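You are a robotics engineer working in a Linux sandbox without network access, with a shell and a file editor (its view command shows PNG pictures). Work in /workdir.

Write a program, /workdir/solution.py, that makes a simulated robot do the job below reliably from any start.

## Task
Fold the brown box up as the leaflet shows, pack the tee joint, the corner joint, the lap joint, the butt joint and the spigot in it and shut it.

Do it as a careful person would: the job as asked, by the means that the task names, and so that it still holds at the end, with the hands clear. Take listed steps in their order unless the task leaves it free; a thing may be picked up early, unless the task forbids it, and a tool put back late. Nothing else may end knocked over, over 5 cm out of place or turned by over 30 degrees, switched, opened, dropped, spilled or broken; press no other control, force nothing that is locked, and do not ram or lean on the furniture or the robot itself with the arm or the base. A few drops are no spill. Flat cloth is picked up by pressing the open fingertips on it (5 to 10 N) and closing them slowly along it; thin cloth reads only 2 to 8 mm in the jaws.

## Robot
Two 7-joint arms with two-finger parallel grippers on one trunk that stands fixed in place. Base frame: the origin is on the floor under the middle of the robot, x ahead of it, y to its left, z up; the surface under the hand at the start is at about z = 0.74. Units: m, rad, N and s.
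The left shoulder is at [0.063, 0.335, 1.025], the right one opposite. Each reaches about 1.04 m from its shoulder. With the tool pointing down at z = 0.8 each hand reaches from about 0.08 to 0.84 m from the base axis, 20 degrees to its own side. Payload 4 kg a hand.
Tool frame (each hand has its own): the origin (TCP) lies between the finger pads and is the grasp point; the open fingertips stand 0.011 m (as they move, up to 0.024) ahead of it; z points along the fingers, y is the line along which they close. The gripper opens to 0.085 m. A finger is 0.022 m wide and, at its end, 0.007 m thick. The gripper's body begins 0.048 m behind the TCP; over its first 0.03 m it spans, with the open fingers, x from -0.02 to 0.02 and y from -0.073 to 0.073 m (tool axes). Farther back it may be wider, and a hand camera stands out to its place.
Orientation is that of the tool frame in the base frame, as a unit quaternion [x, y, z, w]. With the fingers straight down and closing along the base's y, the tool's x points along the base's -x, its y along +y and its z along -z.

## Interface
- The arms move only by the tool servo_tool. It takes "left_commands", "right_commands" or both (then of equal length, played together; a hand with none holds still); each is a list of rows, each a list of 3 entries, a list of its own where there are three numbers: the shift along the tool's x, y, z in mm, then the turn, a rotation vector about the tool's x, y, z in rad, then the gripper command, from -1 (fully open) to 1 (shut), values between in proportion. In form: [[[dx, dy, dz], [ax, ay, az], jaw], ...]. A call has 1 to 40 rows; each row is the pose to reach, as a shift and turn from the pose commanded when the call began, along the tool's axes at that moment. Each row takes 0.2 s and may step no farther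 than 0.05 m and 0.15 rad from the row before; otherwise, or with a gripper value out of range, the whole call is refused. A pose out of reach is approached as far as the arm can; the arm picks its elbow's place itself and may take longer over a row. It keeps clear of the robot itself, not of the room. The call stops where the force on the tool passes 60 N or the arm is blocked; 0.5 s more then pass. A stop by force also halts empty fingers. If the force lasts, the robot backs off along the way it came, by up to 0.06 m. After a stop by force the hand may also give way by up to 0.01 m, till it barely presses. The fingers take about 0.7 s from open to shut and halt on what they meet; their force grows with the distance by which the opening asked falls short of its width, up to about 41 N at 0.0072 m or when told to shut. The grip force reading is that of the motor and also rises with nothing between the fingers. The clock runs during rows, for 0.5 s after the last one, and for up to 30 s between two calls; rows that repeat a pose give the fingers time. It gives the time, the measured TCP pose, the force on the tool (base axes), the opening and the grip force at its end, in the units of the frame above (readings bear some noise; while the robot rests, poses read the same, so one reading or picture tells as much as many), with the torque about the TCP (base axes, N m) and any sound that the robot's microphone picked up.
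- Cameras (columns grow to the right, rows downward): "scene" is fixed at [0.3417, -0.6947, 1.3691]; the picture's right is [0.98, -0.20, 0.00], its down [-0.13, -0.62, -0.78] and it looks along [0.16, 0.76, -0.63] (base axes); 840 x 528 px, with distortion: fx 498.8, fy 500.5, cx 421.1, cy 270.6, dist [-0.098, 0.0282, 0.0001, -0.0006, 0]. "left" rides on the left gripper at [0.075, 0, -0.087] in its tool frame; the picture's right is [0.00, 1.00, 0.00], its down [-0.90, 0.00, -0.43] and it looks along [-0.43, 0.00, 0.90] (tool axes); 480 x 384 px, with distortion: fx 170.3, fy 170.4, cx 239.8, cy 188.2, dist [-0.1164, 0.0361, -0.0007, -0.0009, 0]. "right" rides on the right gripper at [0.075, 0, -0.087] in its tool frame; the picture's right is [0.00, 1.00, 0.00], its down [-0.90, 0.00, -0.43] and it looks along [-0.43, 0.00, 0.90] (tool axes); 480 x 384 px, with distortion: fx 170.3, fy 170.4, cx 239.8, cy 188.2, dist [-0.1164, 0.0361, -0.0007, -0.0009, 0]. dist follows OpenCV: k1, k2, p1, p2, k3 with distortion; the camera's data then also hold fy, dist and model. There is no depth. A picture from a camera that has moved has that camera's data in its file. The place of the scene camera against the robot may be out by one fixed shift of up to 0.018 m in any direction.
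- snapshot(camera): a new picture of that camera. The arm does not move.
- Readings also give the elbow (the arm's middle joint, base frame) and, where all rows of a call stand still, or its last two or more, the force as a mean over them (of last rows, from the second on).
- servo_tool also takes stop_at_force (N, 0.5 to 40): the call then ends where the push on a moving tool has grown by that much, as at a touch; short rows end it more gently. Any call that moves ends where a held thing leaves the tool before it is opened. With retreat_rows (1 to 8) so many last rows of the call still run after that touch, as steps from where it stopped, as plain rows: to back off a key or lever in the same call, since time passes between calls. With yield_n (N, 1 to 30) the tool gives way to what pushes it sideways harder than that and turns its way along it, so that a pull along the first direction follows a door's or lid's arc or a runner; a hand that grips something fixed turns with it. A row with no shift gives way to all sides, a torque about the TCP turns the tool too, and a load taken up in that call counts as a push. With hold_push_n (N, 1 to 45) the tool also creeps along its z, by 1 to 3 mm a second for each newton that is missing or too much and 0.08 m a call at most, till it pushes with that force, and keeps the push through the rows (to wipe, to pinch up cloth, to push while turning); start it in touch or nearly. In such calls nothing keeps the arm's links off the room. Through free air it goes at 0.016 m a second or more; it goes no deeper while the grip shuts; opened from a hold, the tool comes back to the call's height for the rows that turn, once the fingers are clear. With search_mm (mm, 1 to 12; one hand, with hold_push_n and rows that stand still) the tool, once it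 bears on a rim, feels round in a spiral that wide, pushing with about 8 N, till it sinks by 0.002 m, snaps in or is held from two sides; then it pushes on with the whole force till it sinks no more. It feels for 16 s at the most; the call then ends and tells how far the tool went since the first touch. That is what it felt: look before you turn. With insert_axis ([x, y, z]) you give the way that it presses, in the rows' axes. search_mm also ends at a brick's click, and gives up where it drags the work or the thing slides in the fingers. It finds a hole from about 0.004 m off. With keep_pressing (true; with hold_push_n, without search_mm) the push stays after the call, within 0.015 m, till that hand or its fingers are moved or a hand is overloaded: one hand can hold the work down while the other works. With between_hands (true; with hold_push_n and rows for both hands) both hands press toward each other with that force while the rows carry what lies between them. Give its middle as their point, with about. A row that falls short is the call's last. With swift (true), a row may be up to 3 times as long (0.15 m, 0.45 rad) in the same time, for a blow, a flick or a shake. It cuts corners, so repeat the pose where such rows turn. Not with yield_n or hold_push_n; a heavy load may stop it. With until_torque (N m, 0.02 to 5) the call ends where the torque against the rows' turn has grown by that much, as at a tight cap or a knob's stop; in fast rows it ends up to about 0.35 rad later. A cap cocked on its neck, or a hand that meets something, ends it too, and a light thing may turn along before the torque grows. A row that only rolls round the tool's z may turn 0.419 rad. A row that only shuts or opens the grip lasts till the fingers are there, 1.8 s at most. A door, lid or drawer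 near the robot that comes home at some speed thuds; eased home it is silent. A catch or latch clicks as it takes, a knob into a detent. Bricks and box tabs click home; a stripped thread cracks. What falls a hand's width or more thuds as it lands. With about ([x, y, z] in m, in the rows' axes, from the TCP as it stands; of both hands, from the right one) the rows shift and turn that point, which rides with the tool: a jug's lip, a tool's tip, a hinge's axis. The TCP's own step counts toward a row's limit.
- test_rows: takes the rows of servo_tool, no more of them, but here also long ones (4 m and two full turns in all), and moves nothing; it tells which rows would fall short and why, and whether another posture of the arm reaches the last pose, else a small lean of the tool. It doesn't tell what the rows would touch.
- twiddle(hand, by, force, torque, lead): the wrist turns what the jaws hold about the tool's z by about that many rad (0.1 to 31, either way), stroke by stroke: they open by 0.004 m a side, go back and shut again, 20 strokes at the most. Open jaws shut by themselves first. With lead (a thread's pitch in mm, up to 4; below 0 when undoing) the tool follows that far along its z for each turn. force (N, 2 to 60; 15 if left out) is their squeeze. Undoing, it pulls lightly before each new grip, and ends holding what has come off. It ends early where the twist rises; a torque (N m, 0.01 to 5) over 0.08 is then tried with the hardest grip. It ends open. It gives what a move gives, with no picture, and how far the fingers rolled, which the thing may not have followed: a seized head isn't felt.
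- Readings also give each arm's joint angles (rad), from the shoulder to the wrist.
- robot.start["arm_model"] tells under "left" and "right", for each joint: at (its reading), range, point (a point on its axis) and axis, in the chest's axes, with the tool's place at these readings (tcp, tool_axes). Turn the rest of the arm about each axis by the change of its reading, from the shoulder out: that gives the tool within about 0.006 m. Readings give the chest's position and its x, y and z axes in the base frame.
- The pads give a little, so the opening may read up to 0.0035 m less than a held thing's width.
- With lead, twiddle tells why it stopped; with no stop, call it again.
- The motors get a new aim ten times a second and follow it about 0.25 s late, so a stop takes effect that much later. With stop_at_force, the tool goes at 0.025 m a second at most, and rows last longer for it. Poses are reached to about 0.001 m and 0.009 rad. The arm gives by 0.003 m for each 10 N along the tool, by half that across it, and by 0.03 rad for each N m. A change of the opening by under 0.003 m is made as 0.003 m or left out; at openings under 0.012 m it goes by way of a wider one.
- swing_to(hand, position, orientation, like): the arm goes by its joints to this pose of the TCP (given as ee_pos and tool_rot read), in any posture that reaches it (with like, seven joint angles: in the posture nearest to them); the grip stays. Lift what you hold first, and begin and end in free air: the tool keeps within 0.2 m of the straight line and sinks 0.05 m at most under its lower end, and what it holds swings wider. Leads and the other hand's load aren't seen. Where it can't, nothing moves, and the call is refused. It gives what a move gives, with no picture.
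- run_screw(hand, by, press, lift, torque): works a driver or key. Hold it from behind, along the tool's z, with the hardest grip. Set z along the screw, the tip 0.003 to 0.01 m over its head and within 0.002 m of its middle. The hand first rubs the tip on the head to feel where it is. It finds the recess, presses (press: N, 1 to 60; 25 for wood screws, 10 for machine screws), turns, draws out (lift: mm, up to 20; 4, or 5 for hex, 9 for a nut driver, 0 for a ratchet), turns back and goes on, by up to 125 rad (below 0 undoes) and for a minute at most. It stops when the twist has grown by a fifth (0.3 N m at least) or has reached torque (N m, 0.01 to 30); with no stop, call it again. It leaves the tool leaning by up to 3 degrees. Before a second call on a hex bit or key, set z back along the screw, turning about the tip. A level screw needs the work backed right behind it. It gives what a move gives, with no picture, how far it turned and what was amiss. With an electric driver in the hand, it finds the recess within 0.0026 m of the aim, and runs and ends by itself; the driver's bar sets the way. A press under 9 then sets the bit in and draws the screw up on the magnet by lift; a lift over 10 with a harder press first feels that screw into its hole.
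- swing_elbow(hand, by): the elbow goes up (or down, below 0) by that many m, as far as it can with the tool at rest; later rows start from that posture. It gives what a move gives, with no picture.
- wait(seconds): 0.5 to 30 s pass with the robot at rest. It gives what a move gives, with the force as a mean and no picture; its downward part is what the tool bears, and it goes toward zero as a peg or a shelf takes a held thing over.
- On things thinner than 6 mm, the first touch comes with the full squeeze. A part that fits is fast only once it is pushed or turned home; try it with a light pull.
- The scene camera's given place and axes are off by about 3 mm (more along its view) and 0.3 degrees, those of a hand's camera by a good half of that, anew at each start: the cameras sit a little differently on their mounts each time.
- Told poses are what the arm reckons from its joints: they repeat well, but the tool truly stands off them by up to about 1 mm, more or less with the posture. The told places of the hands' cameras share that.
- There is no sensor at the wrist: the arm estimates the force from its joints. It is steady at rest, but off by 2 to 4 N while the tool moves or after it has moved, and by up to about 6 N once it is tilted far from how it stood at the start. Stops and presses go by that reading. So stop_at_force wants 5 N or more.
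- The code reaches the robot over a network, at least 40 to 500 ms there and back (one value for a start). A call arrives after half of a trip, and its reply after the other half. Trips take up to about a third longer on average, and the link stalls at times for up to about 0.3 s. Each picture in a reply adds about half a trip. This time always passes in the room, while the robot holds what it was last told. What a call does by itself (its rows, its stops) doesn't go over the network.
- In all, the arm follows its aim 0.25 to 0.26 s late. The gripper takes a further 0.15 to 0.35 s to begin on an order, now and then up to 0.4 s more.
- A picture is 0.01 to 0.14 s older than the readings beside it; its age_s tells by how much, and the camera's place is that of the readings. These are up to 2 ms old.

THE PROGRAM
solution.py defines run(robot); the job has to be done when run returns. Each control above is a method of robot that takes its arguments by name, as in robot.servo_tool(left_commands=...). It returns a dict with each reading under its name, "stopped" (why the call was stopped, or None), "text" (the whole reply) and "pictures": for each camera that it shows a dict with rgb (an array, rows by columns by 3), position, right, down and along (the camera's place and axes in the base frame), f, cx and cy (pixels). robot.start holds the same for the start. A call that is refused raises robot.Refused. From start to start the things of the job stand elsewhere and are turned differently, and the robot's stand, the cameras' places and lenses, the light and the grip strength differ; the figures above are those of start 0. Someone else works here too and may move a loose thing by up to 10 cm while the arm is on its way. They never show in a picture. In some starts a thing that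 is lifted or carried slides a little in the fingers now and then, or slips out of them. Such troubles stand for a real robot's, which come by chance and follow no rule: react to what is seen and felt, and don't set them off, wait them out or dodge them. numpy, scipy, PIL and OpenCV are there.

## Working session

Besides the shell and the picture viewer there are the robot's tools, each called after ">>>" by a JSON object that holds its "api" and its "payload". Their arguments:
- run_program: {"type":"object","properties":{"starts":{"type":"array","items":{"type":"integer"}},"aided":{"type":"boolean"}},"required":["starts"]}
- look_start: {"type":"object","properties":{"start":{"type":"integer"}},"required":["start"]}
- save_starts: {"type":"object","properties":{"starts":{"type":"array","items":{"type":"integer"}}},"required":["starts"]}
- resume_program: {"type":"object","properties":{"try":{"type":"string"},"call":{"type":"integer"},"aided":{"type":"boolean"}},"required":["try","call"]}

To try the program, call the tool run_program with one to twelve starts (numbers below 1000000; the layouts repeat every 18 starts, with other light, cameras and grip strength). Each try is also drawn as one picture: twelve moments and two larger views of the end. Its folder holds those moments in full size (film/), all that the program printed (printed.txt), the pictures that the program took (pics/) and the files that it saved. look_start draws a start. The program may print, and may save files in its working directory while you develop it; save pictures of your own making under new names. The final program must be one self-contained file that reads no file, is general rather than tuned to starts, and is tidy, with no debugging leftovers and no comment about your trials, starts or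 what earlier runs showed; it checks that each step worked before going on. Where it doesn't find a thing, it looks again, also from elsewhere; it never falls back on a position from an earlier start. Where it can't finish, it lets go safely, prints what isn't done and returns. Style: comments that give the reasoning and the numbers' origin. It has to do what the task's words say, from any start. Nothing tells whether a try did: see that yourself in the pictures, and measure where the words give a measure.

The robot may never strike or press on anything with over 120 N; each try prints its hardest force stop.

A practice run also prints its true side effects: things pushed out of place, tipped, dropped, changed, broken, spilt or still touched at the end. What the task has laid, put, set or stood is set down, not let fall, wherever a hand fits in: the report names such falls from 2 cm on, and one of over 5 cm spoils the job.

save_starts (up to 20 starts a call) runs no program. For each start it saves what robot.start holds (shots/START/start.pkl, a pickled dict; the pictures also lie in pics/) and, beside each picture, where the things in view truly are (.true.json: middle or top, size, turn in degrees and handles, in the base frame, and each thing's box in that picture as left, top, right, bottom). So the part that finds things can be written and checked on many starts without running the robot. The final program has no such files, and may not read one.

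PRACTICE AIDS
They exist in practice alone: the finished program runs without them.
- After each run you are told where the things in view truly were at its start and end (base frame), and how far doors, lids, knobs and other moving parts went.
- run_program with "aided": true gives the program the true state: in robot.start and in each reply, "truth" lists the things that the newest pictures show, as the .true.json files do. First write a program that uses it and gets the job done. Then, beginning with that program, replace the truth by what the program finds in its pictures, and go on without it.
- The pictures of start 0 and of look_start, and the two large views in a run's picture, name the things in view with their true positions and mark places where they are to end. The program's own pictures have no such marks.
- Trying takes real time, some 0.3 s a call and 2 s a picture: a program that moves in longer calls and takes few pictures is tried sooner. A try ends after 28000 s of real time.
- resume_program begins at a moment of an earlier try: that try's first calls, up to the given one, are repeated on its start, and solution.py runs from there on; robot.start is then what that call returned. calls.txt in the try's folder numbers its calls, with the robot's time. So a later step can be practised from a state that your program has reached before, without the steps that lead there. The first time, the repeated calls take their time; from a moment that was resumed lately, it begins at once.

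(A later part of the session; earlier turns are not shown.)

```bash
cd /workdir; cat src/c_motion.py
```

```text
# --------------------------------------------------------------------------------------
# Moving
# --------------------------------------------------------------------------------------

# A pose is the array [x, y, z, yaw, lean toward x, lean toward y, gap] of the TCP in the
# base frame. Such poses can be blended, and a yaw keeps count of the wrist's turns.

def tool_axes(pose):
    return turn(-pose[5], pose[4]) @ turn(z=pose[3]) @ np.diag([1.0, -1, -1])


def moved(pose, x=0.0, y=0.0, z=0.0):
    return pose + [x, y, z, 0, 0, 0, 0]


def with_gap(pose, gap):
    return np.array([*pose[:6], gap])


class Arms:
    """Moves the two hands along lists of poses and keeps their latest readings."""

    STIFFNESS = 2.1     # N for each mm that a hand is told to go below what it bears on

    def __init__(self, robot):
        self.robot, self.reply, self.clicks = robot, robot.start, 0
        self.table = 740.0
        self.aim = {}

    def take(self, reply):
        self.reply = reply
        self.clicks += str(reply.get('heard', '')).count('click')

    def go_home(self):
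        """Put each arm in the one posture whose joints have room for all the folds."""
        for hand in (*SIDE, *SIDE):     # an arm that was in the other's way has gone by the second round
            if hand not in self.aim:
                home = np.array([430, -SIDE[hand] * 220, self.table + 260, SIDE[hand] * 90, 0, 0, self.width(hand)])
                try:
                    self.take(self.robot.swing_to(
                        hand=hand, position=(home[:3] / 1000).tolist(),
                        orientation=Rotation.from_matrix(tool_axes(home)).as_quat().tolist(),
                        like=[-0.2, 0.55, -0.85, 1.5, 0.42, 1.3, 0.9]))
                except self.robot.Refused:
                    continue
                if not self.reply['stopped']:
                    self.aim[hand] = home
        if len(self.aim) < 2:
            raise Unfinished('the arms cannot get to their working posture')

    def width(self, hand):
        return self.reply[hand + '_gripper_width'] * 1000

    def force(self, hand):
        return np.array(self.reply[hand + '_contact_force'])

    def pose(self, hand):
        """The measured pose, with the gap that was asked for."""
        axes = Rotation.from_quat(self.reply[hand + '_tool_rot']).as_matrix()
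        up, aim = -axes[:, 2], self.aim[hand]
        lean = up[:2] * math.degrees(math.acos(min(up[2], 1))) / max(math.hypot(*up[:2]), 1e-9)
        x, y, _ = turn(-lean[1], lean[0]).T @ axes[:, 0]
        yaw = aim[3] + wrap(math.degrees(math.atan2(y, x)) - aim[3])
        return np.array([*np.array(self.reply[hand + '_ee_pos']) * 1000, yaw, *lean, aim[6]])

    def miss(self, hand):
        """How far what the hand touches keeps it from its aim; finer than the force reading."""
        return (self.pose(hand) - self.aim[hand])[:3]

    def divide(self, hand, way, step):
        """Poses no more than `step` mm and 8 degrees apart, to keep within a row's limits."""
        poses = []
        for start, end in zip([self.aim[hand], *way], way):
            change = end - start
            count = math.ceil(max(np.linalg.norm(change[:3]) / step, np.linalg.norm(change[3:6]) / 8, 1) - 1e-6)
            poses += [with_gap(start + change * k / count, end[6]) for k in range(1, count + 1)]
        return poses

    def row(self, hand, pose):
        axes = tool_axes(self.aim[hand])
        return [(axes.T @ (pose - self.aim[hand])[:3]).tolist(),
                Rotation.from_matrix(axes.T @ tool_axes(pose)).as_rotvec().tolist(),
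                float(np.clip(1 - 2 * pose[6] / 85, -1, 1))]

    def go(self, ways, step=45, touch=None, carrying=None):
        """Follow a list of poses with each hand named; `step` mm take 0.2 s.

        With `touch` (N) the move ends at a touch, and tells whether it did. `carrying` names
        a hand whose load must stay in it. Any other stop is a Hitch.
        """
        ways = {hand: self.divide(hand, way, step) for hand, way in ways.items()}
        for _ in range(12):         # far more calls than the longest move takes
            count = min(max(map(len, ways.values())), 40)
            if not count:
                return False
            meant = {hand: (ways.get(hand) or [self.aim[hand]]) for hand in SIDE}
            meant = {hand: way + way[-1:] * (count - len(way)) for hand, way in meant.items()}
            rows = {hand + '_commands': [self.row(hand, pose) for pose in meant[hand][:count]] for hand in ways}
            self.take(self.robot.servo_tool(**rows, **({'stop_at_force': touch} if touch else {})))
            stop = self.reply['stopped']
            for hand in SIDE:
                # A stop drops the aims of both hands: the robot goes on from where it got to.
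                self.aim[hand] = meant[hand][count - 1]
                if stop or any(key.startswith(hand + ' hand out of reach') for key in self.reply):
                    if not stop and np.linalg.norm(self.miss(hand)) > 15:
                        self.aim[hand] = self.pose(hand)
                        raise Hitch(f'the {hand} hand cannot reach its aim')
                    self.aim[hand] = self.pose(hand)
            if carrying and self.width(carrying) < 10:
                raise Hitch('the sample has slipped out')
            if not stop:
                ways = {hand: way[count:] for hand, way in ways.items()}
            elif 'held thing' in stop:      # card that shifts at a finger sets this stop off too
                row = int(stop.split()[3])
                ways = {hand: self.divide(hand, way[row - 1:], 45) for hand, way in meant.items()}
            elif touch:
                return True
            else:
                raise Hitch(stop)
        raise Hitch('the move keeps stopping')

    def above(self, hand, pose, height):
        """The pose raised to a height, and drawn in if the wrist (310 behind the TCP) would be out of reach."""
        pose = moved(pose, z=max(self.table + height - pose[2], 0))
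        wrist = pose[:3] - 310 * tool_axes(pose)[:, 2]
        away = from_shoulder(hand, wrist)
        most = math.sqrt(REACH ** 2 - (wrist[2] - 1025) ** 2)
        return moved(pose, *(away * min(most / np.linalg.norm(away) - 1, 0)))

    def travel(self, goals, height=110):
        """Straight up to a height that clears what lies between, over, and straight down."""
        self.go({hand: [self.above(hand, self.aim[hand], height), self.above(hand, goal, height), goal]
                 for hand, goal in goals.items()})

    def pressing(self, hand, pose, depth):
        """The aim with which a hand at `pose` bears straight down. Loaded from below, the
        arm also gives outward, by 0.4 of the depth."""
        away = from_shoulder(hand, pose)
        return moved(pose, *(-0.4 * depth * away / np.linalg.norm(away)), -depth)

    def wait(self, seconds):
        if seconds:
            self.take(self.robot.wait(seconds=seconds))

    def correct_aims(self):
        """With both hands in free air, drop any error that stops have left in the aims."""
        for hand in SIDE:
            if np.abs(self.pose(hand) - self.aim[hand]).max() > 1.5:
                self.aim[hand] = self.pose(hand)

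    def let_go(self):
        """Set down a sample, ease any grip, and draw both hands back along their fingers."""
        for hand in self.aim:
            width, pose = self.width(hand), self.pose(hand)
            try:
                if pose[6] == 0 and width > 17:
                    self.go({hand: [moved(pose, z=self.table + tip_ahead(width) - pose[2])]}, touch=8)
                    pose = self.pose(hand)
                if width > max(pose[6], 2):
                    pose = with_gap(pose, width + 10)
                clear = moved(pose, *(-50 * tool_axes(pose)[:, 2]))
                self.go({hand: [pose] * 5 + [clear, self.above(hand, clear, 240)]}, step=20)
            except Hitch as hitch:
                print(f'The {hand} hand is not clear: {hitch}')


class Bench:
    """The arms, and what their cameras have shown of the table and the box."""

    def __init__(self, robot):
        self.robot, self.arms = robot, Arms(robot)
        self.cameras = {hand: Camera() for hand in SIDE}
        self.plan, self.edge, self.leaflet = None, None, None
        self.box, self.folds = None, {}

    def picture(self, hand):
        return Picture(self.robot.snapshot(camera=hand)['pictures'][hand], self.cameras[hand])

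    def look_round(self, ahead):
        """Four views from each hand. The fingers hide a third of each, so the hands turn between them."""
        room, pictures = Frame(0, 0, self.arms.table, 0), []
        for cam, x, y, lean in ((-180, 430, 180, 0), (-90, 450, 200, 0), (0, 470, 150, -20), (90, 480, 110, 0)):
            self.arms.travel({hand: room.pose(hand, (s * y, x + ahead, 280), cam, (0, lean), 85)
                              for hand, s in SIDE.items()}, 240)
            pictures += [self.picture(hand) for hand in SIDE]
        return pictures

    def search(self, pictures):
        # Once its walls stand, the box looks much the same from both ends.
        headings = range(-44, 45, 4) if self.folds else range(-180, 180, 4)
        return Plan(pictures, self.arms.table).find_box(self.folds, headings)

    def map_table(self, pictures):
        self.plan = Plan(pictures, self.arms.table, corners(self.box, self.folds).values())
        self.plan.sort_out(self.box, self.folds)

    def first_survey(self):
        """Find the blank, the table's height and its limits, and calibrate the cameras on the blank."""
        for ahead in (0, 50, -40):
            pictures = self.look_round(ahead)
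            box = self.search(pictures)
            if box:
                self.feel_table(box)
                self.box = fit_box(pictures, Frame(*box.origin[:2], self.arms.table, box.heading), {}, calibrate=True)[0]
                self.map_table(pictures)
                self.edge, self.leaflet = self.plan.limits()
                return
        raise Unfinished('the brown box is not to be seen')

    def survey(self):
        """Find the box, the samples and the free room anew. A raised lid can mislead the search."""
        pictures = self.look_round(0)
        fits = [fit_box(pictures, box, self.folds, reaches=(24, 16, 8, 4, 2))
                for box in (self.box, self.search(pictures)) if box]
        self.box = max(fits, key=lambda fit: fit[2])[0]
        self.map_table(pictures)

    def feel_table(self, box):
        """The fingertips must get within a millimetre of the table, so feel for its height."""
        middle = Frame(*box.world((0, 60, 0)), 0)
        hand = 'left' if middle.origin[1] > 0 else 'right'
        self.arms.travel({hand: middle.pose(hand, (0, 0, 25)),
                          OTHER[hand]: middle.pose(OTHER[hand], (-SIDE[hand] * 220, 0, 280), gap=85)}, 240)
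        if not self.arms.go({hand: [middle.pose(hand, (0, 0, -20))]}, touch=8):
            raise Unfinished('the table is not where it should be')
        self.arms.go({hand: [moved(self.arms.aim[hand], z=-3)] * 3})
        self.arms.table = self.arms.pose(hand)[2] - tip_ahead(0) - CARD

    def look(self, *hinges, y=40):
        """Find the box anew from both sides, level with its y, and measure these hinges."""
        for again in (False, True, True):
            if again:
                self.survey()
            middle = Frame(*self.box.world((0, y, 0)), 0)
            self.arms.travel({hand: middle.pose(hand, (s * 130, 0, 190), 90, (s * 20, 0), 85)
                              for hand, s in SIDE.items()}, 200)
            self.arms.wait(0.5)     # a picture may be older than its pose: let the hands come to rest
            self.arms.correct_aims()
            pictures = [self.picture(hand) for hand in SIDE]
            box, folds, agree, bare = self.measure(pictures, hinges)
            if agree > 60 and bare < 25:      # a true fit has 100 to 300 points on its side
                self.box, self.folds = box, folds
                return
        raise Unfinished('the box does not look as it should')

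    def measure(self, pictures, hinges):
        folds = dict(self.folds)
        for name in hinges:
            folds[name] = hinge_angle(pictures, self.box, folds, name, range(0, 125, 6))
        box, folds, agree = fit_box(pictures, self.box, folds, hinges)
        return box, folds, agree, bare_share(pictures, box, folds)
```

```bash
cd /workdir; cat src/d_folding.py
```

```text
# --------------------------------------------------------------------------------------
# Turning and sliding the box
# --------------------------------------------------------------------------------------

def work_places(bench):
    """Where the box stands for folding the tray, for creasing the lid's flaps, and for the rest.

    The hands work best 450 mm from the robot, and at the lid they are nearer their limit, so
    the box then comes closer and toward the right arm. What a finger presses on must be over
    the table, and the lid's end (292 mm) and the finger behind it must clear the leaflet.
    """
    tray = min(max(450, bench.edge + 132), bench.leaflet - 305)
    flaps = min(max(390, bench.edge + 25), bench.leaflet - 335)
    rest = max(390, bench.edge + 50)
    return [Frame(x, y, bench.arms.table, 0) for x, y in ((tray, 0), (flaps, -60), (rest, -60))]


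def between(start, end, stride):
    """Frames from start to end, `stride` mm or a quarter as many degrees apart."""
    shift, angle = end.origin - start.origin, end.heading - start.heading
    count = int(max(np.linalg.norm(shift), 4 * abs(angle)) / stride) + 1
    return [Frame(*(start.origin + shift * k / count), start.heading + angle * k / count) for k in range(count + 1)]


def turning_plan(bench):
    """The moves that bring the flat blank to the tray's place.

    The blank is too flat to grip, so two shut hands clamp it by opposite edges, across or
    along it. Both lines pass through its middle, 60 mm up the box's y. The line between the
    hands can slant only so far before one runs out of reach, so a long turn takes up to
    three moves. A move is the line's angle to the box's x, half its length, and the middle's frames.
    """
    middle, moves = Frame(*bench.box.world((0, 60, 0)), wrap(bench.box.heading)), []
    while len(moves) < 4 and (middle.heading or not moves):
        options = []
        for angle, span, limit in ((0, HALF_X + WALL, 60), (90, HALF_Y + WALL + INNER + 60, 38)):
            slant = wrap(middle.heading - angle, 180)
            short, line = slant - middle.heading, Frame(*middle.origin, slant)
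            awkward = sum(not in_reach(hand, line.world((s * (span + 20), 0, 0))) for hand, s in SIDE.items())
            heading = float(np.clip(short, -limit, limit)) - short
            options.append((abs(slant) > limit + 12, awkward, abs(heading), heading, -short, span))
        *_, heading, angle, span = min(options)
        x = min(max(450, bench.edge + 180), bench.leaflet - 270)      # the blank sweeps 245 mm round
        end = Frame(x, 0, bench.arms.table, heading) if heading else work_places(bench)[0].shifted(0, 60)
        moves.append((angle, span, between(middle, end, 12)))
        middle = end
    return moves


def clamp_and_turn(bench):
    arms = bench.arms
    angle, span, frames = turning_plan(bench)[0]
    lines = [frame.shifted(0, 0, -angle) for frame in frames]

    def at(line, hand, out, z=0.3):
        return line.pose(hand, (SIDE[hand] * (span + out), 0, z), -90, touch=(-SIDE[hand] * 11, 0))

    arms.travel({hand: at(lines[0], hand, 9, 30) for hand in SIDE})
    # 4 mm too far make 6 N: enough to drag the blank, too little to buckle it.
    arms.go({hand: [at(lines[0], hand, 9), at(lines[0], hand, -4)] for hand in SIDE}, step=6)
    arms.go({hand: [at(line, hand, -4) for line in lines] for hand in SIDE})
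    arms.go({hand: [at(lines[-1], hand, 0), at(lines[-1], hand, 7, 2)] for hand in SIDE})


def stands_at(box, place, within=10):
    return np.linalg.norm(box.origin - place.origin) < within and abs(wrap(box.heading - place.heading)) < 3


def slide(bench, place):
    """Pinch the locked front wall and slide the box by it."""
    def pinch(box, z, gap):
        return with_gap(box.pose('left', (0, -68.4, z), gap=10), gap)

    arms, box = bench.arms, bench.box
    arms.travel({'left': pinch(box, 80, 30), 'right': place.pose('right', (200, 0, 190), gap=85)}, 200)
    arms.go({'left': [pinch(box, 20, 30)]}, step=20)
    arms.go({'left': [pinch(box, 20, 0)] * 5})
    check_pinch(arms, 'left', 6, 14)
    arms.go({'left': [pinch(frame, 20, 0) for frame in between(box, place, 10)]})
    bench.box = place
    arms.go({'left': [pinch(place, 20, 30)] * 5})


def check_pinch(arms, hand, least, most):
    if not least < arms.width(hand) < most:
        raise Hitch(f'the {hand} hand reads {arms.width(hand):.0f} mm, not {least} to {most}')


# --------------------------------------------------------------------------------------
# Folding
# --------------------------------------------------------------------------------------

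def holding(box, hand, at, lean=18):
    """A shut hand that touches the flat card at `at`, leaning out of the other's way."""
    return box.pose(hand, (*at, CARD), 90, (SIDE[hand] * lean, 0), 0, (SIDE[hand] * 11, 0))


def holding_base(box):
    """The knuckles bulge 63 mm out along the closing line. Turned this way, they let the front wall by."""
    return box.pose('left', (-32, 20, CARD), 0, (-15, 10), 0, (-7, 11))


def hold_down(arms, hand, pose, depth):
    arms.travel({hand: moved(pose, z=8)}, 80)
    arms.go({hand: [pose, arms.pressing(hand, pose, depth)]}, step=6)


class Crease:
    """Folds a flat panel over its hinge with the pad of the outer finger of a half-open hand."""

    GAP = 40

    def __init__(self, bench, hand, name, hinge, depth):
        self.bench, self.arms, self.hand, self.name = bench, bench.arms, hand, name
        self.hinge, self.across, self.depth = np.array(hinge), np.array(PANELS[name][2]), depth
        self.radius = depth - 8.5       # where the fingertip bears on the panel

    def at(self, x, z):
        """The fingertip x from the hinge and z over the table, leaning a little outward."""
        return self.bench.box.pose(self.hand, (*(self.hinge + self.across * x), z), 0 if self.across[0] else 90,
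                                   self.across * 8, self.GAP, self.across * self.GAP / 2)

    def arc(self, angle, extra=0):
        r, half = self.radius + extra, CARD / 2
        return self.at(r * cosd(angle) + half * sind(angle), half + r * sind(angle) - half * cosd(angle))

    def lift(self, hold, lean=18, squeeze=15, press=18):
        """Get the fingertip under the panel's edge while the other hand holds the card down.

        No finger fits under flat card. But pressed against the edge (`squeeze` mm give
        about 20 N), the pad takes it up by friction; the edge then stays up by a finger's thickness.
        """
        arms, hand, other, depth = self.arms, self.hand, OTHER[self.hand], self.depth
        held, rise = holding(self.bench.box, other, hold, lean), 0.56 * depth
        brace = self.bench.box.axes[:2, :2] @ self.across * 4       # against the squeeze
        arms.travel({other: moved(held, z=8), hand: self.at(depth + 8, 8)})
        edge = [self.at(depth + 7, 3), self.at(depth + 6, -1.5), self.at(depth - squeeze, -1.5)]
        arms.go({other: [held, moved(arms.pressing(other, held, press), *brace)], hand: edge}, step=6)
        if np.linalg.norm(arms.miss(hand)[:2]) > 4:     # else an earlier try has left the panel raised
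            arms.go({hand: [self.at(math.sqrt(depth ** 2 - z ** 2) - squeeze, z) for z in np.arange(0.5, rise + 1, 2.4)]})
            if np.linalg.norm(arms.miss(hand)[:2]) < 4:
                raise Hitch(f'the finger has slipped off the {self.name}')
            arms.go({hand: [self.at(depth - 8, rise - 4), self.at(depth + 2, rise - 8), self.at(depth + 3, 1.5)]})

    def bend(self, top):
        under = [self.at(self.depth - 4, 1.5), self.at(self.radius, 1.5)]
        self.arms.go({self.hand: under + [self.arc(a) for a in (*range(7, 50, 7), *range(60, top, 13), top)]})

    def release(self, top, dwell):
        """Let the crease set, then follow the panel back so that it does not snap."""
        self.arms.wait(dwell)
        clear = 0.4 * top
        self.arms.go({self.hand: [self.arc(a, 1) for a in np.arange(top - 20, clear + 10, -20)]
                      + [self.arc(clear, 3), self.arc(clear, 32)]})


def fold_side(bench, hand):
    s = SIDE[hand]
    crease = Crease(bench, hand, hand + ' side', (s * HALF_X, 0), WALL)
    crease.lift((-s * 50, 0))
    crease.bend(162)
    crease.release(162, 12)


def fold_ears(bench, hand):
    """Sweep each ear of a standing side round to the inside, nearly flat against the side."""
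    arms, box, s = bench.arms, bench.box, SIDE[hand]
    hold_down(arms, OTHER[hand], holding(box, OTHER[hand], (-s * 40, 0)), 13)
    for end in (-1, 1):
        def at(x, y, z=9):
            return box.pose(hand, (s * x, end * y, z))

        arms.travel({hand: at(148, 110)}, 80)
        arms.go({hand: [at(*point) for point in ((120, 111), (100, 112), (82, 111), (68, 104), (57, 90), (52, 72),
                                                 (54, 54), (62, 40), (73, 32), (84, 29), (84, 29))]}, step=20)
        arms.go({hand: [at(70, 32), at(55, 38, 30), at(50, 40, 70)]})


def square_sides(bench):
    """Bending the ears has pushed the sides out a little: push them back just past upright."""
    def at(hand, x):
        return bench.box.pose(hand, (SIDE[hand] * x, 0, 25), touch=(-SIDE[hand] * 11, 0))

    bench.arms.travel({hand: at(hand, 125) for hand in SIDE}, 80)
    bench.arms.go({hand: [at(hand, x) for x in (110, 101, 101, 112)] for hand in SIDE}, step=8)


def start_front(bench):
    """Crease the inner wall, pinch it, and raise the front wall by it, so that both stay half up."""
    arms, box, top = bench.arms, bench.box, HALF_Y + WALL

    def closing(z, gap):        # the outer finger stays on the upright inner wall
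        return box.pose('right', (22, -top - CARD / 2, z), gap=gap, touch=(0, -gap / 2))

    def pinch(front, slope, gap=0, out=28):
        at = (22, -HALF_Y - WALL * cosd(front) - out * cosd(slope), CARD / 2 + WALL * sind(front) + out * sind(slope))
        return with_gap(box.pose('right', at, 90, (0, slope - 90), gap or CARD), gap)

    crease = Crease(bench, 'right', 'inner', (22, -top), INNER - 0.6)
    crease.lift((-15, -top - 1), lean=28, squeeze=14, press=19)
    hold_down(arms, 'left', holding_base(box), 17)
    crease.bend(125)
    arms.go({'right': [crease.arc(90)]})
    arms.go({'right': [closing(38, 34), closing(34, 26), closing(32, 18), closing(30, 10), closing(30, 6)]
             + [pinch(0, 90)] * 3})
    check_pinch(arms, 'right', 1.5, 8)
    arms.go({'right': [pinch(85 * k / 14, 90 + 2 * k) for k in range(1, 15)]})
    arms.go({'right': [pinch(60, 118), pinch(42, 115)] + [pinch(42, 115, 40)] * 3 + [pinch(42, 115, 40, 70)]})


def lock_front(bench):
    """Stand the front wall up, roll the inner wall over the ears, and click its tabs into the base."""
    arms, box, clicks = bench.arms, bench.box, bench.arms.clicks

    def finger(y, z, lean=0):
        return box.pose('right', (52, y, z), 90, (6, lean))

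    def astride(gap, y=-73.5, z=20):        # y is that of the outer finger's pad
        return box.pose('left', (-56, y, z), gap=gap, touch=(0, -gap / 2))

    hold_down(arms, 'left', holding_base(box), 17)
    arms.travel({'right': finger(-165, 5)}, 130)
    arms.go({'right': [finger(*point) for point in ((-128, 5), (-112, 22), (-95, 34), (-84, 40))]}, step=10)
    # Once its crease has relaxed, a finger on the level inner wall keeps the front wall up
    # without pushing the box along, and the left hand is free.
    arms.wait(8)
    arms.go({'right': [finger(*point) for point in ((-84, 50), (-80, 59), (-70, 63), (-58, 61), (-44, 55))]}, step=10)
    if arms.miss('right')[2] > 6:
        raise Hitch('the inner wall has not rolled over')
    arms.go({'left': [arms.above('left', holding_base(box), 100), astride(85, -89, 80), astride(85, -89),
                      astride(85, -80), astride(85)]}, step=25)
    if np.linalg.norm(arms.miss('left')) > 5:
        raise Hitch('the left hand has not got astride the walls')
    arms.go({'right': [finger(*point) for point in ((-37, 48), (-35, 40), (-37, 35), (-40, 29), (-42, 25))]}, step=6)
    arms.go({'left': [astride(gap) for gap in (70, 55, 44, 36, 36)]}, step=8)
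    # The narrow rim between the walls is the stiffest fold: it takes about 46 N from above.
    arms.go({'right': [finger(-33, 30), finger(-33, 66), finger(-71, 66, 15), finger(-71, 59, 15), finger(-75, 43, 15)]}, step=10)
    arms.go({'left': [astride(gap) for gap in (30, 24, 18, 14, 14)]}, step=8)
    squeezed = box.pose('left', (-56, -68.4, 20), gap=10)
    for _ in range(3):
        arms.go({'left': [with_gap(squeezed, 0)] * 5})
        check_pinch(arms, 'left', 6, 16)
        caught = arms.clicks >= clicks + 2      # then this round only seats the tabs
        for _ in range(2):
            more = np.clip((52 - arms.force('right')[2]) / arms.STIFFNESS, -2, 12)
            push = box.axes @ [0, -0.2 * more, -more]       # the loaded arm gives outward, off the rim
            arms.go({'right': [moved(arms.aim['right'], *push)] * 2}, step=3)
        # The squeeze has brought the tabs over their slots, but its friction holds them up.
        arms.go({'left': [with_gap(squeezed, 6)] * 7 + [with_gap(squeezed, 15)] * 5})
        if caught:
            bench.folds.update(front=90, rim=90, inner=90)
            break
    arms.go({'right': [arms.pose('right'), moved(arms.pose('right'), z=50)]}, step=15)
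    arms.go({'left': [with_gap(squeezed, 30)] * 4})


def crease_flap(bench):
    """The tuck flap gets only half its fold now: a hand has to bear on it to shut the lid."""
    crease = Crease(bench, 'right', 'flap', (25, HALF_Y + WALL + LID), FLAP)
    crease.lift((-30, 195), lean=22, squeeze=16, press=20)
    crease.bend(115)
    crease.release(115, 0)


def crease_wing(bench, hand):
    """The wings must stand a few degrees past upright to go down inside the sides."""
    s = SIDE[hand]
    crease = Crease(bench, hand, hand + ' wing', (s * LID_X, 200), WING + 0.5)
    crease.lift((-s * 45, 200), squeeze=14)
    crease.bend(158)
    bench.arms.go({hand: [moved(crease.arc(158), z=-3)]})
    crease.release(158, 8)


def steadying(box, back, gap):
    """The left hand on the front wall, `back` from its grip, leaning far out of the lid's way."""
    at = (-66 - back * sind(42), -68.4, 36 + back * cosd(42))
    return with_gap(box.pose('left', at, 90, (-42, 0), gap or 10), gap)


def steady_box(bench):
    arms, box = bench.arms, bench.box
    arms.travel({'left': steadying(box, 70, 26)}, 200)
    arms.go({'left': [steadying(box, 0, 26)]}, step=25)
    arms.go({'left': [steadying(box, 0, 0)] * 5 + [moved(steadying(box, 0, 0), z=-3)]})
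    check_pinch(arms, 'left', 6, 14)


def raise_back(bench):
    """Swing the lid up by its right wing. The back wall rises with it, and then rests half up."""
    arms, box = bench.arms, bench.box

    def on_wing(angle, trail, gap, depth=-17):
        """The hand stays in the wing's plane. It trails the lid's swing, turning in its light pinch."""
        wing = turn(x=angle) @ turn(y=-5)
        up = wing @ [0, sind(trail), cosd(trail)]
        at = np.array([LID_X, *lid_point(angle, 0, 63)]) + wing @ [0, 0, 25] + depth * up
        lean = up[:2] * math.degrees(math.acos(up[2])) / math.hypot(*up[:2])
        x, y, _ = turn(-lean[1], lean[0]).T @ wing[:, 0]
        return with_gap(box.pose('right', at, -180 - math.degrees(math.atan2(y, x)), lean, max(gap, CARD)), gap)

    start = max(bench.folds.get('back', 0), 0)
    steady_box(bench)
    arms.travel({'right': on_wing(start, 20 + start / 3, 30, 35)}, 130)
    arms.go({'right': [on_wing(start, 20 + start / 3, gap) for gap in (30, 8, 8, 8, 1.5, 1.5, 1.5)]}, step=25)
    check_pinch(arms, 'right', 1.8, 8)
    arms.go({'right': [on_wing(a, 20 + a / 3, 1.5) for a in np.arange(93, start, -3)[::-1]]})
    arms.wait(10)
    arms.go({'right': [on_wing(a, 50, 1.5) for a in range(87, 50, -4)] + [on_wing(51, 50, 30)] * 3
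             + [on_wing(51, 50, 30, 35)]}, step=25)
    arms.go({'left': [steadying(box, 0, 20)] * 4 + [steadying(box, 70, 20)]}, step=25)


def shut_lid(bench):
    """The right hand pushes the lid up and over; the left tucks the flap in and presses the lid home."""
    arms, box, rest = bench.arms, bench.box, bench.folds['flap']

    def behind_lid(back, lean, overlap=30, off=0):      # the finger's side bears on the lid's far edge
        y, z = lid_point(back, 0, LID + 1.5, 1.5) - overlap * np.array([sind(lean), cosd(lean)])
        return box.pose('right', (50, y + off, z), 0, (0, lean), touch=(0, -11))

    def on_lid(back, lid, along, lean):
        return box.pose('right', (50, *lid_point(back, lid, along, 1.5)), 0, lean, touch=(0, -11))

    def behind_box(y, z=42):
        return box.pose('right', (-15, y, z), 0, (5, 25), touch=(0, -11))

    def on_flap(lid, flap, push=0, sink=0, clear=0, gap=62):
        """The near fingertip is on the flap, 23 mm from its hinge, the far one `clear` of the lid."""
        slope = 90 + lid + flap
        y, z = lid_point(90, lid, LID) + turn(z=slope)[:2, :2] @ [23, -CARD / 2]
        tilt = math.degrees(math.asin((23 * sind(flap) + CARD / 2 * (1 - cosd(flap)) + clear) / gap)) - (90 - lid)
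        return box.pose('left', (-20, y + push, z - sink), 90, (-8, -tilt), gap, (0, -gap / 2))

    def pressing_lid(lid, y, z=55, sink=3, gap=62):
        """The near fingertip slides out over the front wall as the far one bears on the lid."""
        far = TOP + (HALF_Y - y - gap) * math.tan(math.radians(90 - lid)) - sink
        return box.pose('left', (-20, y, z), 90, (-8, -math.degrees(math.asin((far - z) / gap))), gap, (0, -gap / 2))

    steady_box(bench)
    start = bench.folds['back'] - 4
    arms.travel({'right': behind_lid(start, 4, 25, 14)}, 240)
    arms.go({'right': [behind_lid(a, np.clip(a - 40, 4, 25)) for a in np.arange(start, 66, 4)]
             + [on_lid(a, 0, 104, (0, 25)) for a in range(70, 91, 5)]
             + [on_lid(91, a, 104 + a / 8, (0.45 * a, 25 - a / 2.5)) for a in range(4, 49, 4)]})
    arms.go({'left': [steadying(box, 0, 16)] * 3 + [steadying(box, 70, 16), box.pose('left', (-150, -50, 160), 90, (-20, -8), 62),
                                                    on_flap(48, rest, 0, -14, 12)]}, step=30)
    arms.go({'left': [on_flap(48 + 4 * k, rest + (62 - rest) * k / 4, 0, min(k, 1), 12 - 2.75 * k) for k in range(5)]}, step=8)
    # Bending the flap pushes the box away, so the right hand now backs it.
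    arms.go({'right': [moved(on_lid(91, 48, 80, (20, 20)), z=15), behind_box(95, 100), behind_box(90), behind_box(73)]}, step=25)
    arms.go({'left': [on_flap(64 + k, 62 + 8 * k, 1.2 * k, 2) for k in range(1, 6) for _ in range(2)],
             'right': [behind_box(73 - 1.2 * k) for k in range(1, 6) for _ in range(2)]})
    arms.go({'left': [on_flap(a, 103, 6, 2) for a in range(70, 79)]})
    arms.go({'left': [pressing_lid(81, -57, 54), pressing_lid(83, -61), pressing_lid(85, -66), pressing_lid(86, -71),
                      pressing_lid(87, -77), pressing_lid(88, -85), pressing_lid(89, -95, sink=5),
                      pressing_lid(90, -100, sink=8)]}, step=5)
    arms.wait(10)       # the hinge of the lid has to set
    arms.go({'right': [behind_box(85), behind_box(100, 200)]}, step=10)
    arms.go({'left': [pressing_lid(90, -100, 65, -10), pressing_lid(90, -100, 150, -95)]}, step=10)
```

```bash
cd /workdir; cat src/e_job.py
```

```text
# --------------------------------------------------------------------------------------
# Handling the samples
# --------------------------------------------------------------------------------------

# In the task's order: the length of the seam, the size across it, and the place in the box.
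# The places leave room for the fingers, and for the wings and the flap that come down inside.
SAMPLES = {
    'tee joint': (40, 40, (46, -25)),
    'corner joint': (40, 32, (-46, -27)),
    'lap joint': (40, 48, (-46, 30)),
    'butt joint': (32, 50, (46, 29)),
    'spigot': (38, 38, (0, 4)),
}
LOW = 24        # carrying height: just over the other samples, which are up to 20 high


def approach(bench, hand, pose):
    """Bring one hand to a pose, over the open lid, with the other out of the way."""
    other = OTHER[hand]
    aside = Frame(450, -SIDE[other] * 300, bench.arms.table, 0).pose(other, (0, 0, 240), gap=85)
    bench.arms.travel({hand: pose, other: aside}, 210 if bench.folds else 110)


def handy(hand, frame, period):
    """The frame, turned by whole periods to where the wrist is in the middle of its range."""
    easy = bearing(hand, frame.origin) + SIDE[hand] * 60
    return Frame(*frame.origin, easy + wrap(frame.heading - easy, period))


def rake(bench, spot):
    """Draw a sample into reach. Leaning by 30 degrees, the hand gets 155 mm farther or nearer."""
    hand = own_hand(spot)
    ahead = shoulder(hand) + [390, 0] - spot
    frame = handy(hand, Frame(*spot, bench.arms.table, math.degrees(math.atan2(ahead[1], ahead[0]))), 180)
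    toward = np.array([0, np.sign(ahead @ frame.axes[:2, 1])])
    way = next(way for way in range(0, 400, 10) if in_reach(hand, frame.world((*toward * way, 0)))) + 25

    def at(along, z):
        return frame.pose(hand, (*toward * along, z), 0, toward * 30, 20, toward * 11)

    approach(bench, hand, at(-45, 40))
    bench.arms.go({hand: [at(-45, 1), at(way - 20, 1), at(way - 30, 1), at(way - 30, 40)]}, step=10)
    return frame.world((*toward * way, 0))[:2]


def inspect(bench, spot):
    """Measure the sample at a spot with the camera right above it, 75 mm beside the TCP."""
    if not in_reach(hand_for(spot), spot):
        spot = rake(bench, spot)
    hand = hand_for(spot)
    frame = Frame(*spot, bench.arms.table, bearing(hand, spot) + SIDE[hand] * 90)
    approach(bench, hand, frame.pose(hand, (0, -75, 60), 0, gap=85))
    bench.arms.wait(0.5)
    return next(iter(Patch(bench.picture(hand), frame, 60).samples()), None)


class Grip:
    """A sample in one hand. The fingers close along its seam, on two sawn faces, or else across it."""

    def __init__(self, bench, sample, across=False):
        self.bench, self.arms, self.hand = bench, bench.arms, hand_for(sample.frame.origin)
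        self.frame = handy(self.hand, sample.frame.shifted(0, 0, 90 * across), 180)
        # Some plates are only 4 thick, so the pads take hold of the spigot's tube, and of the
        # others at the seam, where the upright is. Outlines come out 2 mm too large.
        size = sample.length if across else sample.width
        self.width, self.height = (20, 7) if sample.tube else (size - 2, 1)
        self.offset = 0.8 * self.frame.local(sample.frame.world((0, sample.seam, 0)))[1]

    def pose(self, frame, z, gap=0):
        """The hand's pose with the sample's underside z over `frame`."""
        return with_gap(frame.pose(self.hand, (0, self.offset, z + self.height), 0, gap=self.width), gap)

    def clears_walls(self, play):
        """Level with the top of the walls, the knuckles stand 23 mm farther out than the pads."""
        half = (self.width + play) / 2 + 23
        knuckles = self.frame.world([(x * half, self.offset + y * 15, 0) for x in (-1, 0, 1) for y in (-1, 1)])
        beyond = (abs(self.bench.box.local(knuckles)[:, :2]) - (HALF_X, HALF_Y)).max(1)
        return (beyond > 4).all() or (beyond < -4).all()

    def take(self, play=20):
        arms, hand, frame, wide = self.arms, self.hand, self.frame, self.width + play
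        arms.go({hand: [self.pose(frame, 55, wide)] * 2 + [self.pose(frame, LOW, wide)]}, step=25)
        if arms.go({hand: [self.pose(frame, 2, wide)]}, touch=12):
            raise Hitch('a finger has come down on something')
        arms.go({hand: [self.pose(frame, 0, wide), self.pose(frame, 0)]})
        check_pinch(arms, hand, round(self.width - 7), round(self.width + 7))

    def way_to(self, goal):
        """A way over free table, so that the sample can be taken up again if it slips."""
        bench, plan, start = self.bench, self.bench.plan, self.frame.origin
        reach = plan.distance(shoulder(self.hand))
        toll = 1.0 + 100 * (plan.grown(~plan.free, 30) | (reach < NEAREST) | (reach > REACH))
        toll += 100 * plan.footprint(bench.box, bench.folds, 25) + 10 * plan.footprint(bench.box, bench.folds, 55)
        for spot in sorted(plan.spots, key=lambda spot: np.linalg.norm(spot - start[:2]))[1:]:
            toll += np.maximum(75 - plan.distance(spot), 0)
        corner = Frame(*plan.corner(start, goal.origin, toll), plan.z, (self.frame.heading + goal.heading) / 2)
        return [self.pose(frame, LOW) for frame in (self.frame, corner)]

    def touch_down(self, way, place):
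        """Carry the sample along a way and lower it by feel. Returns how far it has slid down in the fingers."""
        arms, hand = self.arms, self.hand
        arms.go({hand: [*way, self.pose(place, LOW)]}, carrying=hand)
        arms.go({hand: [self.pose(place, -2)]}, touch=8, carrying=hand)
        return arms.pose(hand)[2] - self.pose(place, 0)[2]

    def put(self, way, place):
        self.touch_down(way, place)
        loose = with_gap(self.arms.pose(self.hand), self.arms.width(self.hand) + 8)
        self.arms.go({self.hand: [loose] * 4 + [moved(loose, z=25), moved(loose, z=70)]}, step=25)


def choose_grip(bench, sample, play):
    """The first grip for which the box's walls leave room, if there is one."""
    grips = (Grip(bench, sample, across) for across in (False, True))
    return next((grip for grip in grips if not bench.folds or grip.clears_walls(play)), None)


def take_up(bench, sample):
    """Take a sample once a last look has shown it in its place: somebody may move it while the hand is on its way."""
    for _ in range(3):
        grip = choose_grip(bench, sample, 20) or Grip(bench, sample)
        approach(bench, grip.hand, grip.pose(grip.frame, 55, 85))
        seen = next(iter(Patch(bench.picture(grip.hand), grip.frame, 55).samples()), None)
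        if seen is None:
            break
        # In this slanting view an upright may hide the seam, so only the outline counts.
        if (np.linalg.norm(seen.frame.origin - sample.frame.origin) < 7
                and (sample.tube or abs(wrap(seen.frame.heading - sample.frame.heading, 90)) < 10)):
            grip.take()
            return grip
        sample = inspect(bench, seen.frame.origin[:2]) or sample
    raise Hitch('the sample is no longer where it was')


def clear_room(bench):
    """Move the samples that lie where the blank will sweep or the fingers will work."""
    plan, missed = bench.plan, False
    frames = [middle.shifted(0, -60) for *_, middles in turning_plan(bench) for middle in middles[::2]]
    room = plan.grown(sum(np.int32(plan.footprint(box, {})) for box in (*frames, *work_places(bench))), 50)
    for k, spot in enumerate(plan.spots):
        if not room[tuple(plan.cells(spot)[::-1])] and in_reach(own_hand(spot), spot):
            continue
        sample = inspect(bench, spot)
        if sample is None:
            missed = True
            continue
        plan.spots[k] = sample.frame.origin[:2]
        hand = hand_for(plan.spots[k])
        good = (~plan.grown(room, 20) & ~plan.grown(~plan.free, 50) & (plan.points[..., 1] * SIDE[hand] < 0)
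                & (abs(plan.distance(shoulder(hand)) - 470) < 170))
        for other in plan.spots[:k] + plan.spots[k + 1:]:
            good &= plan.distance(other) > 95
        if not good.any():
            raise Unfinished('there is no room to put a sample aside')
        aside = plan.points[good][plan.distance(plan.spots[k])[good].argmin(), :2]
        grip = take_up(bench, sample)
        place = Frame(*aside, plan.z, grip.frame.heading)
        grip.put(grip.way_to(place), place)
        plan.spots[k] = aside
    if missed:
        raise Hitch('a sample is no longer where it was')


class Packing:
    """Puts the samples into the open box and keeps track of what is in it."""

    HALF = 105      # of the picture of the box's floor

    def __init__(self, bench):
        self.bench, self.packed, self.lost_over_box = bench, [], None
        self.contents = np.zeros((2 * self.HALF + 1,) * 2, np.uint8)

    def floor(self):
        return Frame(*self.bench.box.world((0, 0, CARD)), self.bench.box.heading)

    def place(self, name, hand):
        """The camera rides toward the robot, clear of the lid; for the spigot the fingers need the lane in the middle."""
        return self.floor().shifted(*SAMPLES[name][2], SIDE[hand] * (90 if name == 'spigot' else 180))

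    def newcomer(self, hand):
        """The patch of the box's floor that shows what has not been there before."""
        approach(self.bench, hand, self.floor().pose(hand, (0, 70, 90), -180, gap=85))
        self.bench.arms.wait(0.5)
        return Patch(self.bench.picture(hand), self.floor(), self.HALF, self.contents)

    def carry_in(self, name, grip):
        """Carry a sample to the box's side, lift it just over the wall and set it in its place.

        It is never higher than it has to be, lest it slip and fall far. Set on the table
        beside the wall, it shows how low it hangs.
        """
        box, place, y = self.bench.box, self.place(name, grip.hand), SAMPLES[name][2][1]
        side = np.sign(box.local(grip.frame.origin)[0])
        gate = Frame(*box.shifted(side * 165, min(y, 0)).origin, place.heading)
        entry = Frame(*self.floor().shifted(side * 46, y).origin, place.heading)
        over = CARD / 2 + WALL + 4 + grip.touch_down(grip.way_to(gate), gate)
        grip.put([grip.pose(gate, over), grip.pose(entry, over - CARD), grip.pose(entry, LOW)], place)

    def set_right(self, name, sample):
        """Take up a sample that has fallen into the box, if the fingers have room, and set it in its place."""
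        grip = choose_grip(self.bench, Sample(sample.frame, sample.width, sample.length, sample.seam, name == 'spigot'), 10)
        if grip:
            place = self.place(name, grip.hand)
            approach(self.bench, grip.hand, grip.pose(grip.frame, 55, grip.width + 10))
            grip.take(10)
            grip.put([grip.pose(grip.frame, LOW), grip.pose(Frame(*grip.frame.origin, place.heading), LOW)], place)

    def pack_one(self, name, sample):
        bench, grip = self.bench, take_up(self.bench, sample)
        went_well = attempt(bench, f'packing the {name}', lambda: self.carry_in(name, grip))
        if not went_well:
            x, y, _ = bench.box.local(bench.arms.pose(grip.hand)[:3])
            self.lost_over_box = name if abs(x) < HALF_X and abs(y) < HALF_Y else None
            bench.look('back', y=60)
        patch = self.newcomer(grip.hand)
        if patch.samples() and not went_well:
            attempt(bench, f'setting the {name} right', lambda: self.set_right(name, patch.samples()[0]))
            patch = self.newcomer(grip.hand)
        if not patch.samples():
            raise Hitch(f'the {name} is not to be seen in the box')
        self.contents |= patch.steel
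        self.packed.append(name)

    def pack_rest(self):
        """Tell the loose samples apart by their sizes, and pack them in the task's order."""
        names, plan = [name for name in SAMPLES if name not in self.packed], self.bench.plan
        loose = [sample for sample in (inspect(self.bench, spot) for spot in plan.spots) if sample]
        plan.spots = [sample.frame.origin[:2] for sample in loose]
        unlike = [[abs(s.width - 2 - SAMPLES[name][0]) + abs(s.length - 1 - SAMPLES[name][1])
                   + 10 * (s.tube != (name == 'spigot')) for s in loose] for name in names]
        found = {names[row]: loose[column] for row, column in zip(*linear_sum_assignment(unlike))}
        for name in names:
            if name in found:
                self.pack_one(name, found[name])
                plan.spots = [spot for spot in plan.spots if (spot != found[name].frame.origin[:2]).any()]
            elif name == self.lost_over_box:        # it is not on the table, so it lies on the others
                self.packed.append(name)
            else:
                raise Hitch(f'the {name} is not to be seen')


# --------------------------------------------------------------------------------------
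# The job
# --------------------------------------------------------------------------------------

def attempt(bench, what, act):
    """Tell whether `act` has gone without a hitch. After one, the hands let go."""
    try:
        act()
        return True
    except Hitch as hitch:
        print(f'While {what}: {hitch}')
        bench.arms.let_go()
        return False


def make_room(bench):
    """What is still left after some rounds is no sample, or hardly in the way."""
    for _ in range(8):
        if attempt(bench, 'making room', lambda: clear_room(bench)):
            return
        bench.survey()


def ensure(bench, what, act, done, hinges=(), y=40, tries=4):
    """Act and look until `done` holds. A hitch may mean that a sample has been put in the way."""
    for _ in range(tries):
        went_well = attempt(bench, what, act)
        bench.look(*hinges, y=y)
        if done():
            return
        if not went_well:
            bench.survey()
            make_room(bench)
    raise Unfinished(f'{what} has not worked')


def place_blank(bench):
    bench.arms.go_home()
    bench.first_survey()
    make_room(bench)
    bench.look(y=60)

    def turn_once():
        clamp_and_turn(bench)
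        bench.box = turning_plan(bench)[0][2][-1].shifted(0, -60)

    ensure(bench, 'turning the blank', turn_once, lambda: stands_at(bench.box, work_places(bench)[0]), y=60, tries=7)


def fold_sides(bench):
    for hand in SIDE:
        side = hand + ' side'
        ensure(bench, f'folding the {side}', lambda: fold_side(bench, hand), lambda: bench.folds[side] > 80, [side])


def fold_all_ears(bench):
    for hand in ('left', 'right'):
        ears = [f'{hand} {end} ear' for end in ('front', 'back')]
        ensure(bench, f'folding the {hand} ears', lambda: fold_ears(bench, hand),
               lambda: min(bench.folds[ear] for ear in ears) > 50, ears, y=0)
        bench.folds.update(dict.fromkeys(ears, 90))
    square_sides(bench)
    bench.folds.update({hand + ' side': 92 for hand in SIDE})
    bench.look()


def fold_front(bench):
    ensure(bench, 'raising the front wall', lambda: start_front(bench), lambda: bench.folds['front'] > 20,
           ['front', 'inner'], y=-60)


def latch(bench):
    """Unless its tabs hold it, the front wall springs back to under 60 degrees."""
    bench.folds['inner'] = 60
    ensure(bench, 'locking the front wall', lambda: lock_front(bench), lambda: bench.folds['front'] > 75, ['front'], y=0)
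    bench.folds.update(front=90, rim=90, inner=90)


def move_box(bench, place):
    ensure(bench, 'sliding the box', lambda: slide(bench, place), lambda: stands_at(bench.box, place, 15), y=100)


def crease_lid(bench):
    move_box(bench, work_places(bench)[1])
    ensure(bench, 'creasing the tuck flap', lambda: crease_flap(bench), lambda: bench.folds['flap'] > 35, ['flap'], y=170)
    for hand in SIDE:
        wing = hand + ' wing'
        ensure(bench, f'creasing the {wing}', lambda: crease_wing(bench, hand), lambda: bench.folds[wing] > 85, [wing], y=150)


def fold_back(bench):
    place = work_places(bench)[2]
    if not stands_at(bench.box, place, 15):
        move_box(bench, place)
    ensure(bench, 'raising the back wall', lambda: raise_back(bench), lambda: bench.folds['back'] > 30, ['back'], y=60)


def pack_all(bench):
    packing = Packing(bench)
    for _ in range(20):     # each slip costs a round
        bench.survey()
        if attempt(bench, 'packing', packing.pack_rest):
            return bench.look('back', y=60)
    raise Unfinished('packing the ' + ', the '.join(name for name in SAMPLES if name not in packing.packed))


def shut(bench):
    def act():
        shut_lid(bench)
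        bench.folds.update({'back': 88, 'flap': 88})

    ensure(bench, 'shutting the lid', act, lambda: bench.folds['lid'] > 84, ['lid'], y=0, tries=1)


STEPS = (place_blank, fold_sides, fold_all_ears, fold_front, latch, crease_lid, fold_back, pack_all, shut)


def run(robot):
    bench = Bench(robot)
    try:
        for step in STEPS:
            step(bench)
    except (Unfinished, Hitch, robot.Refused) as trouble:
        print(f'Not done: {trouble}')
        bench.arms.let_go()
```

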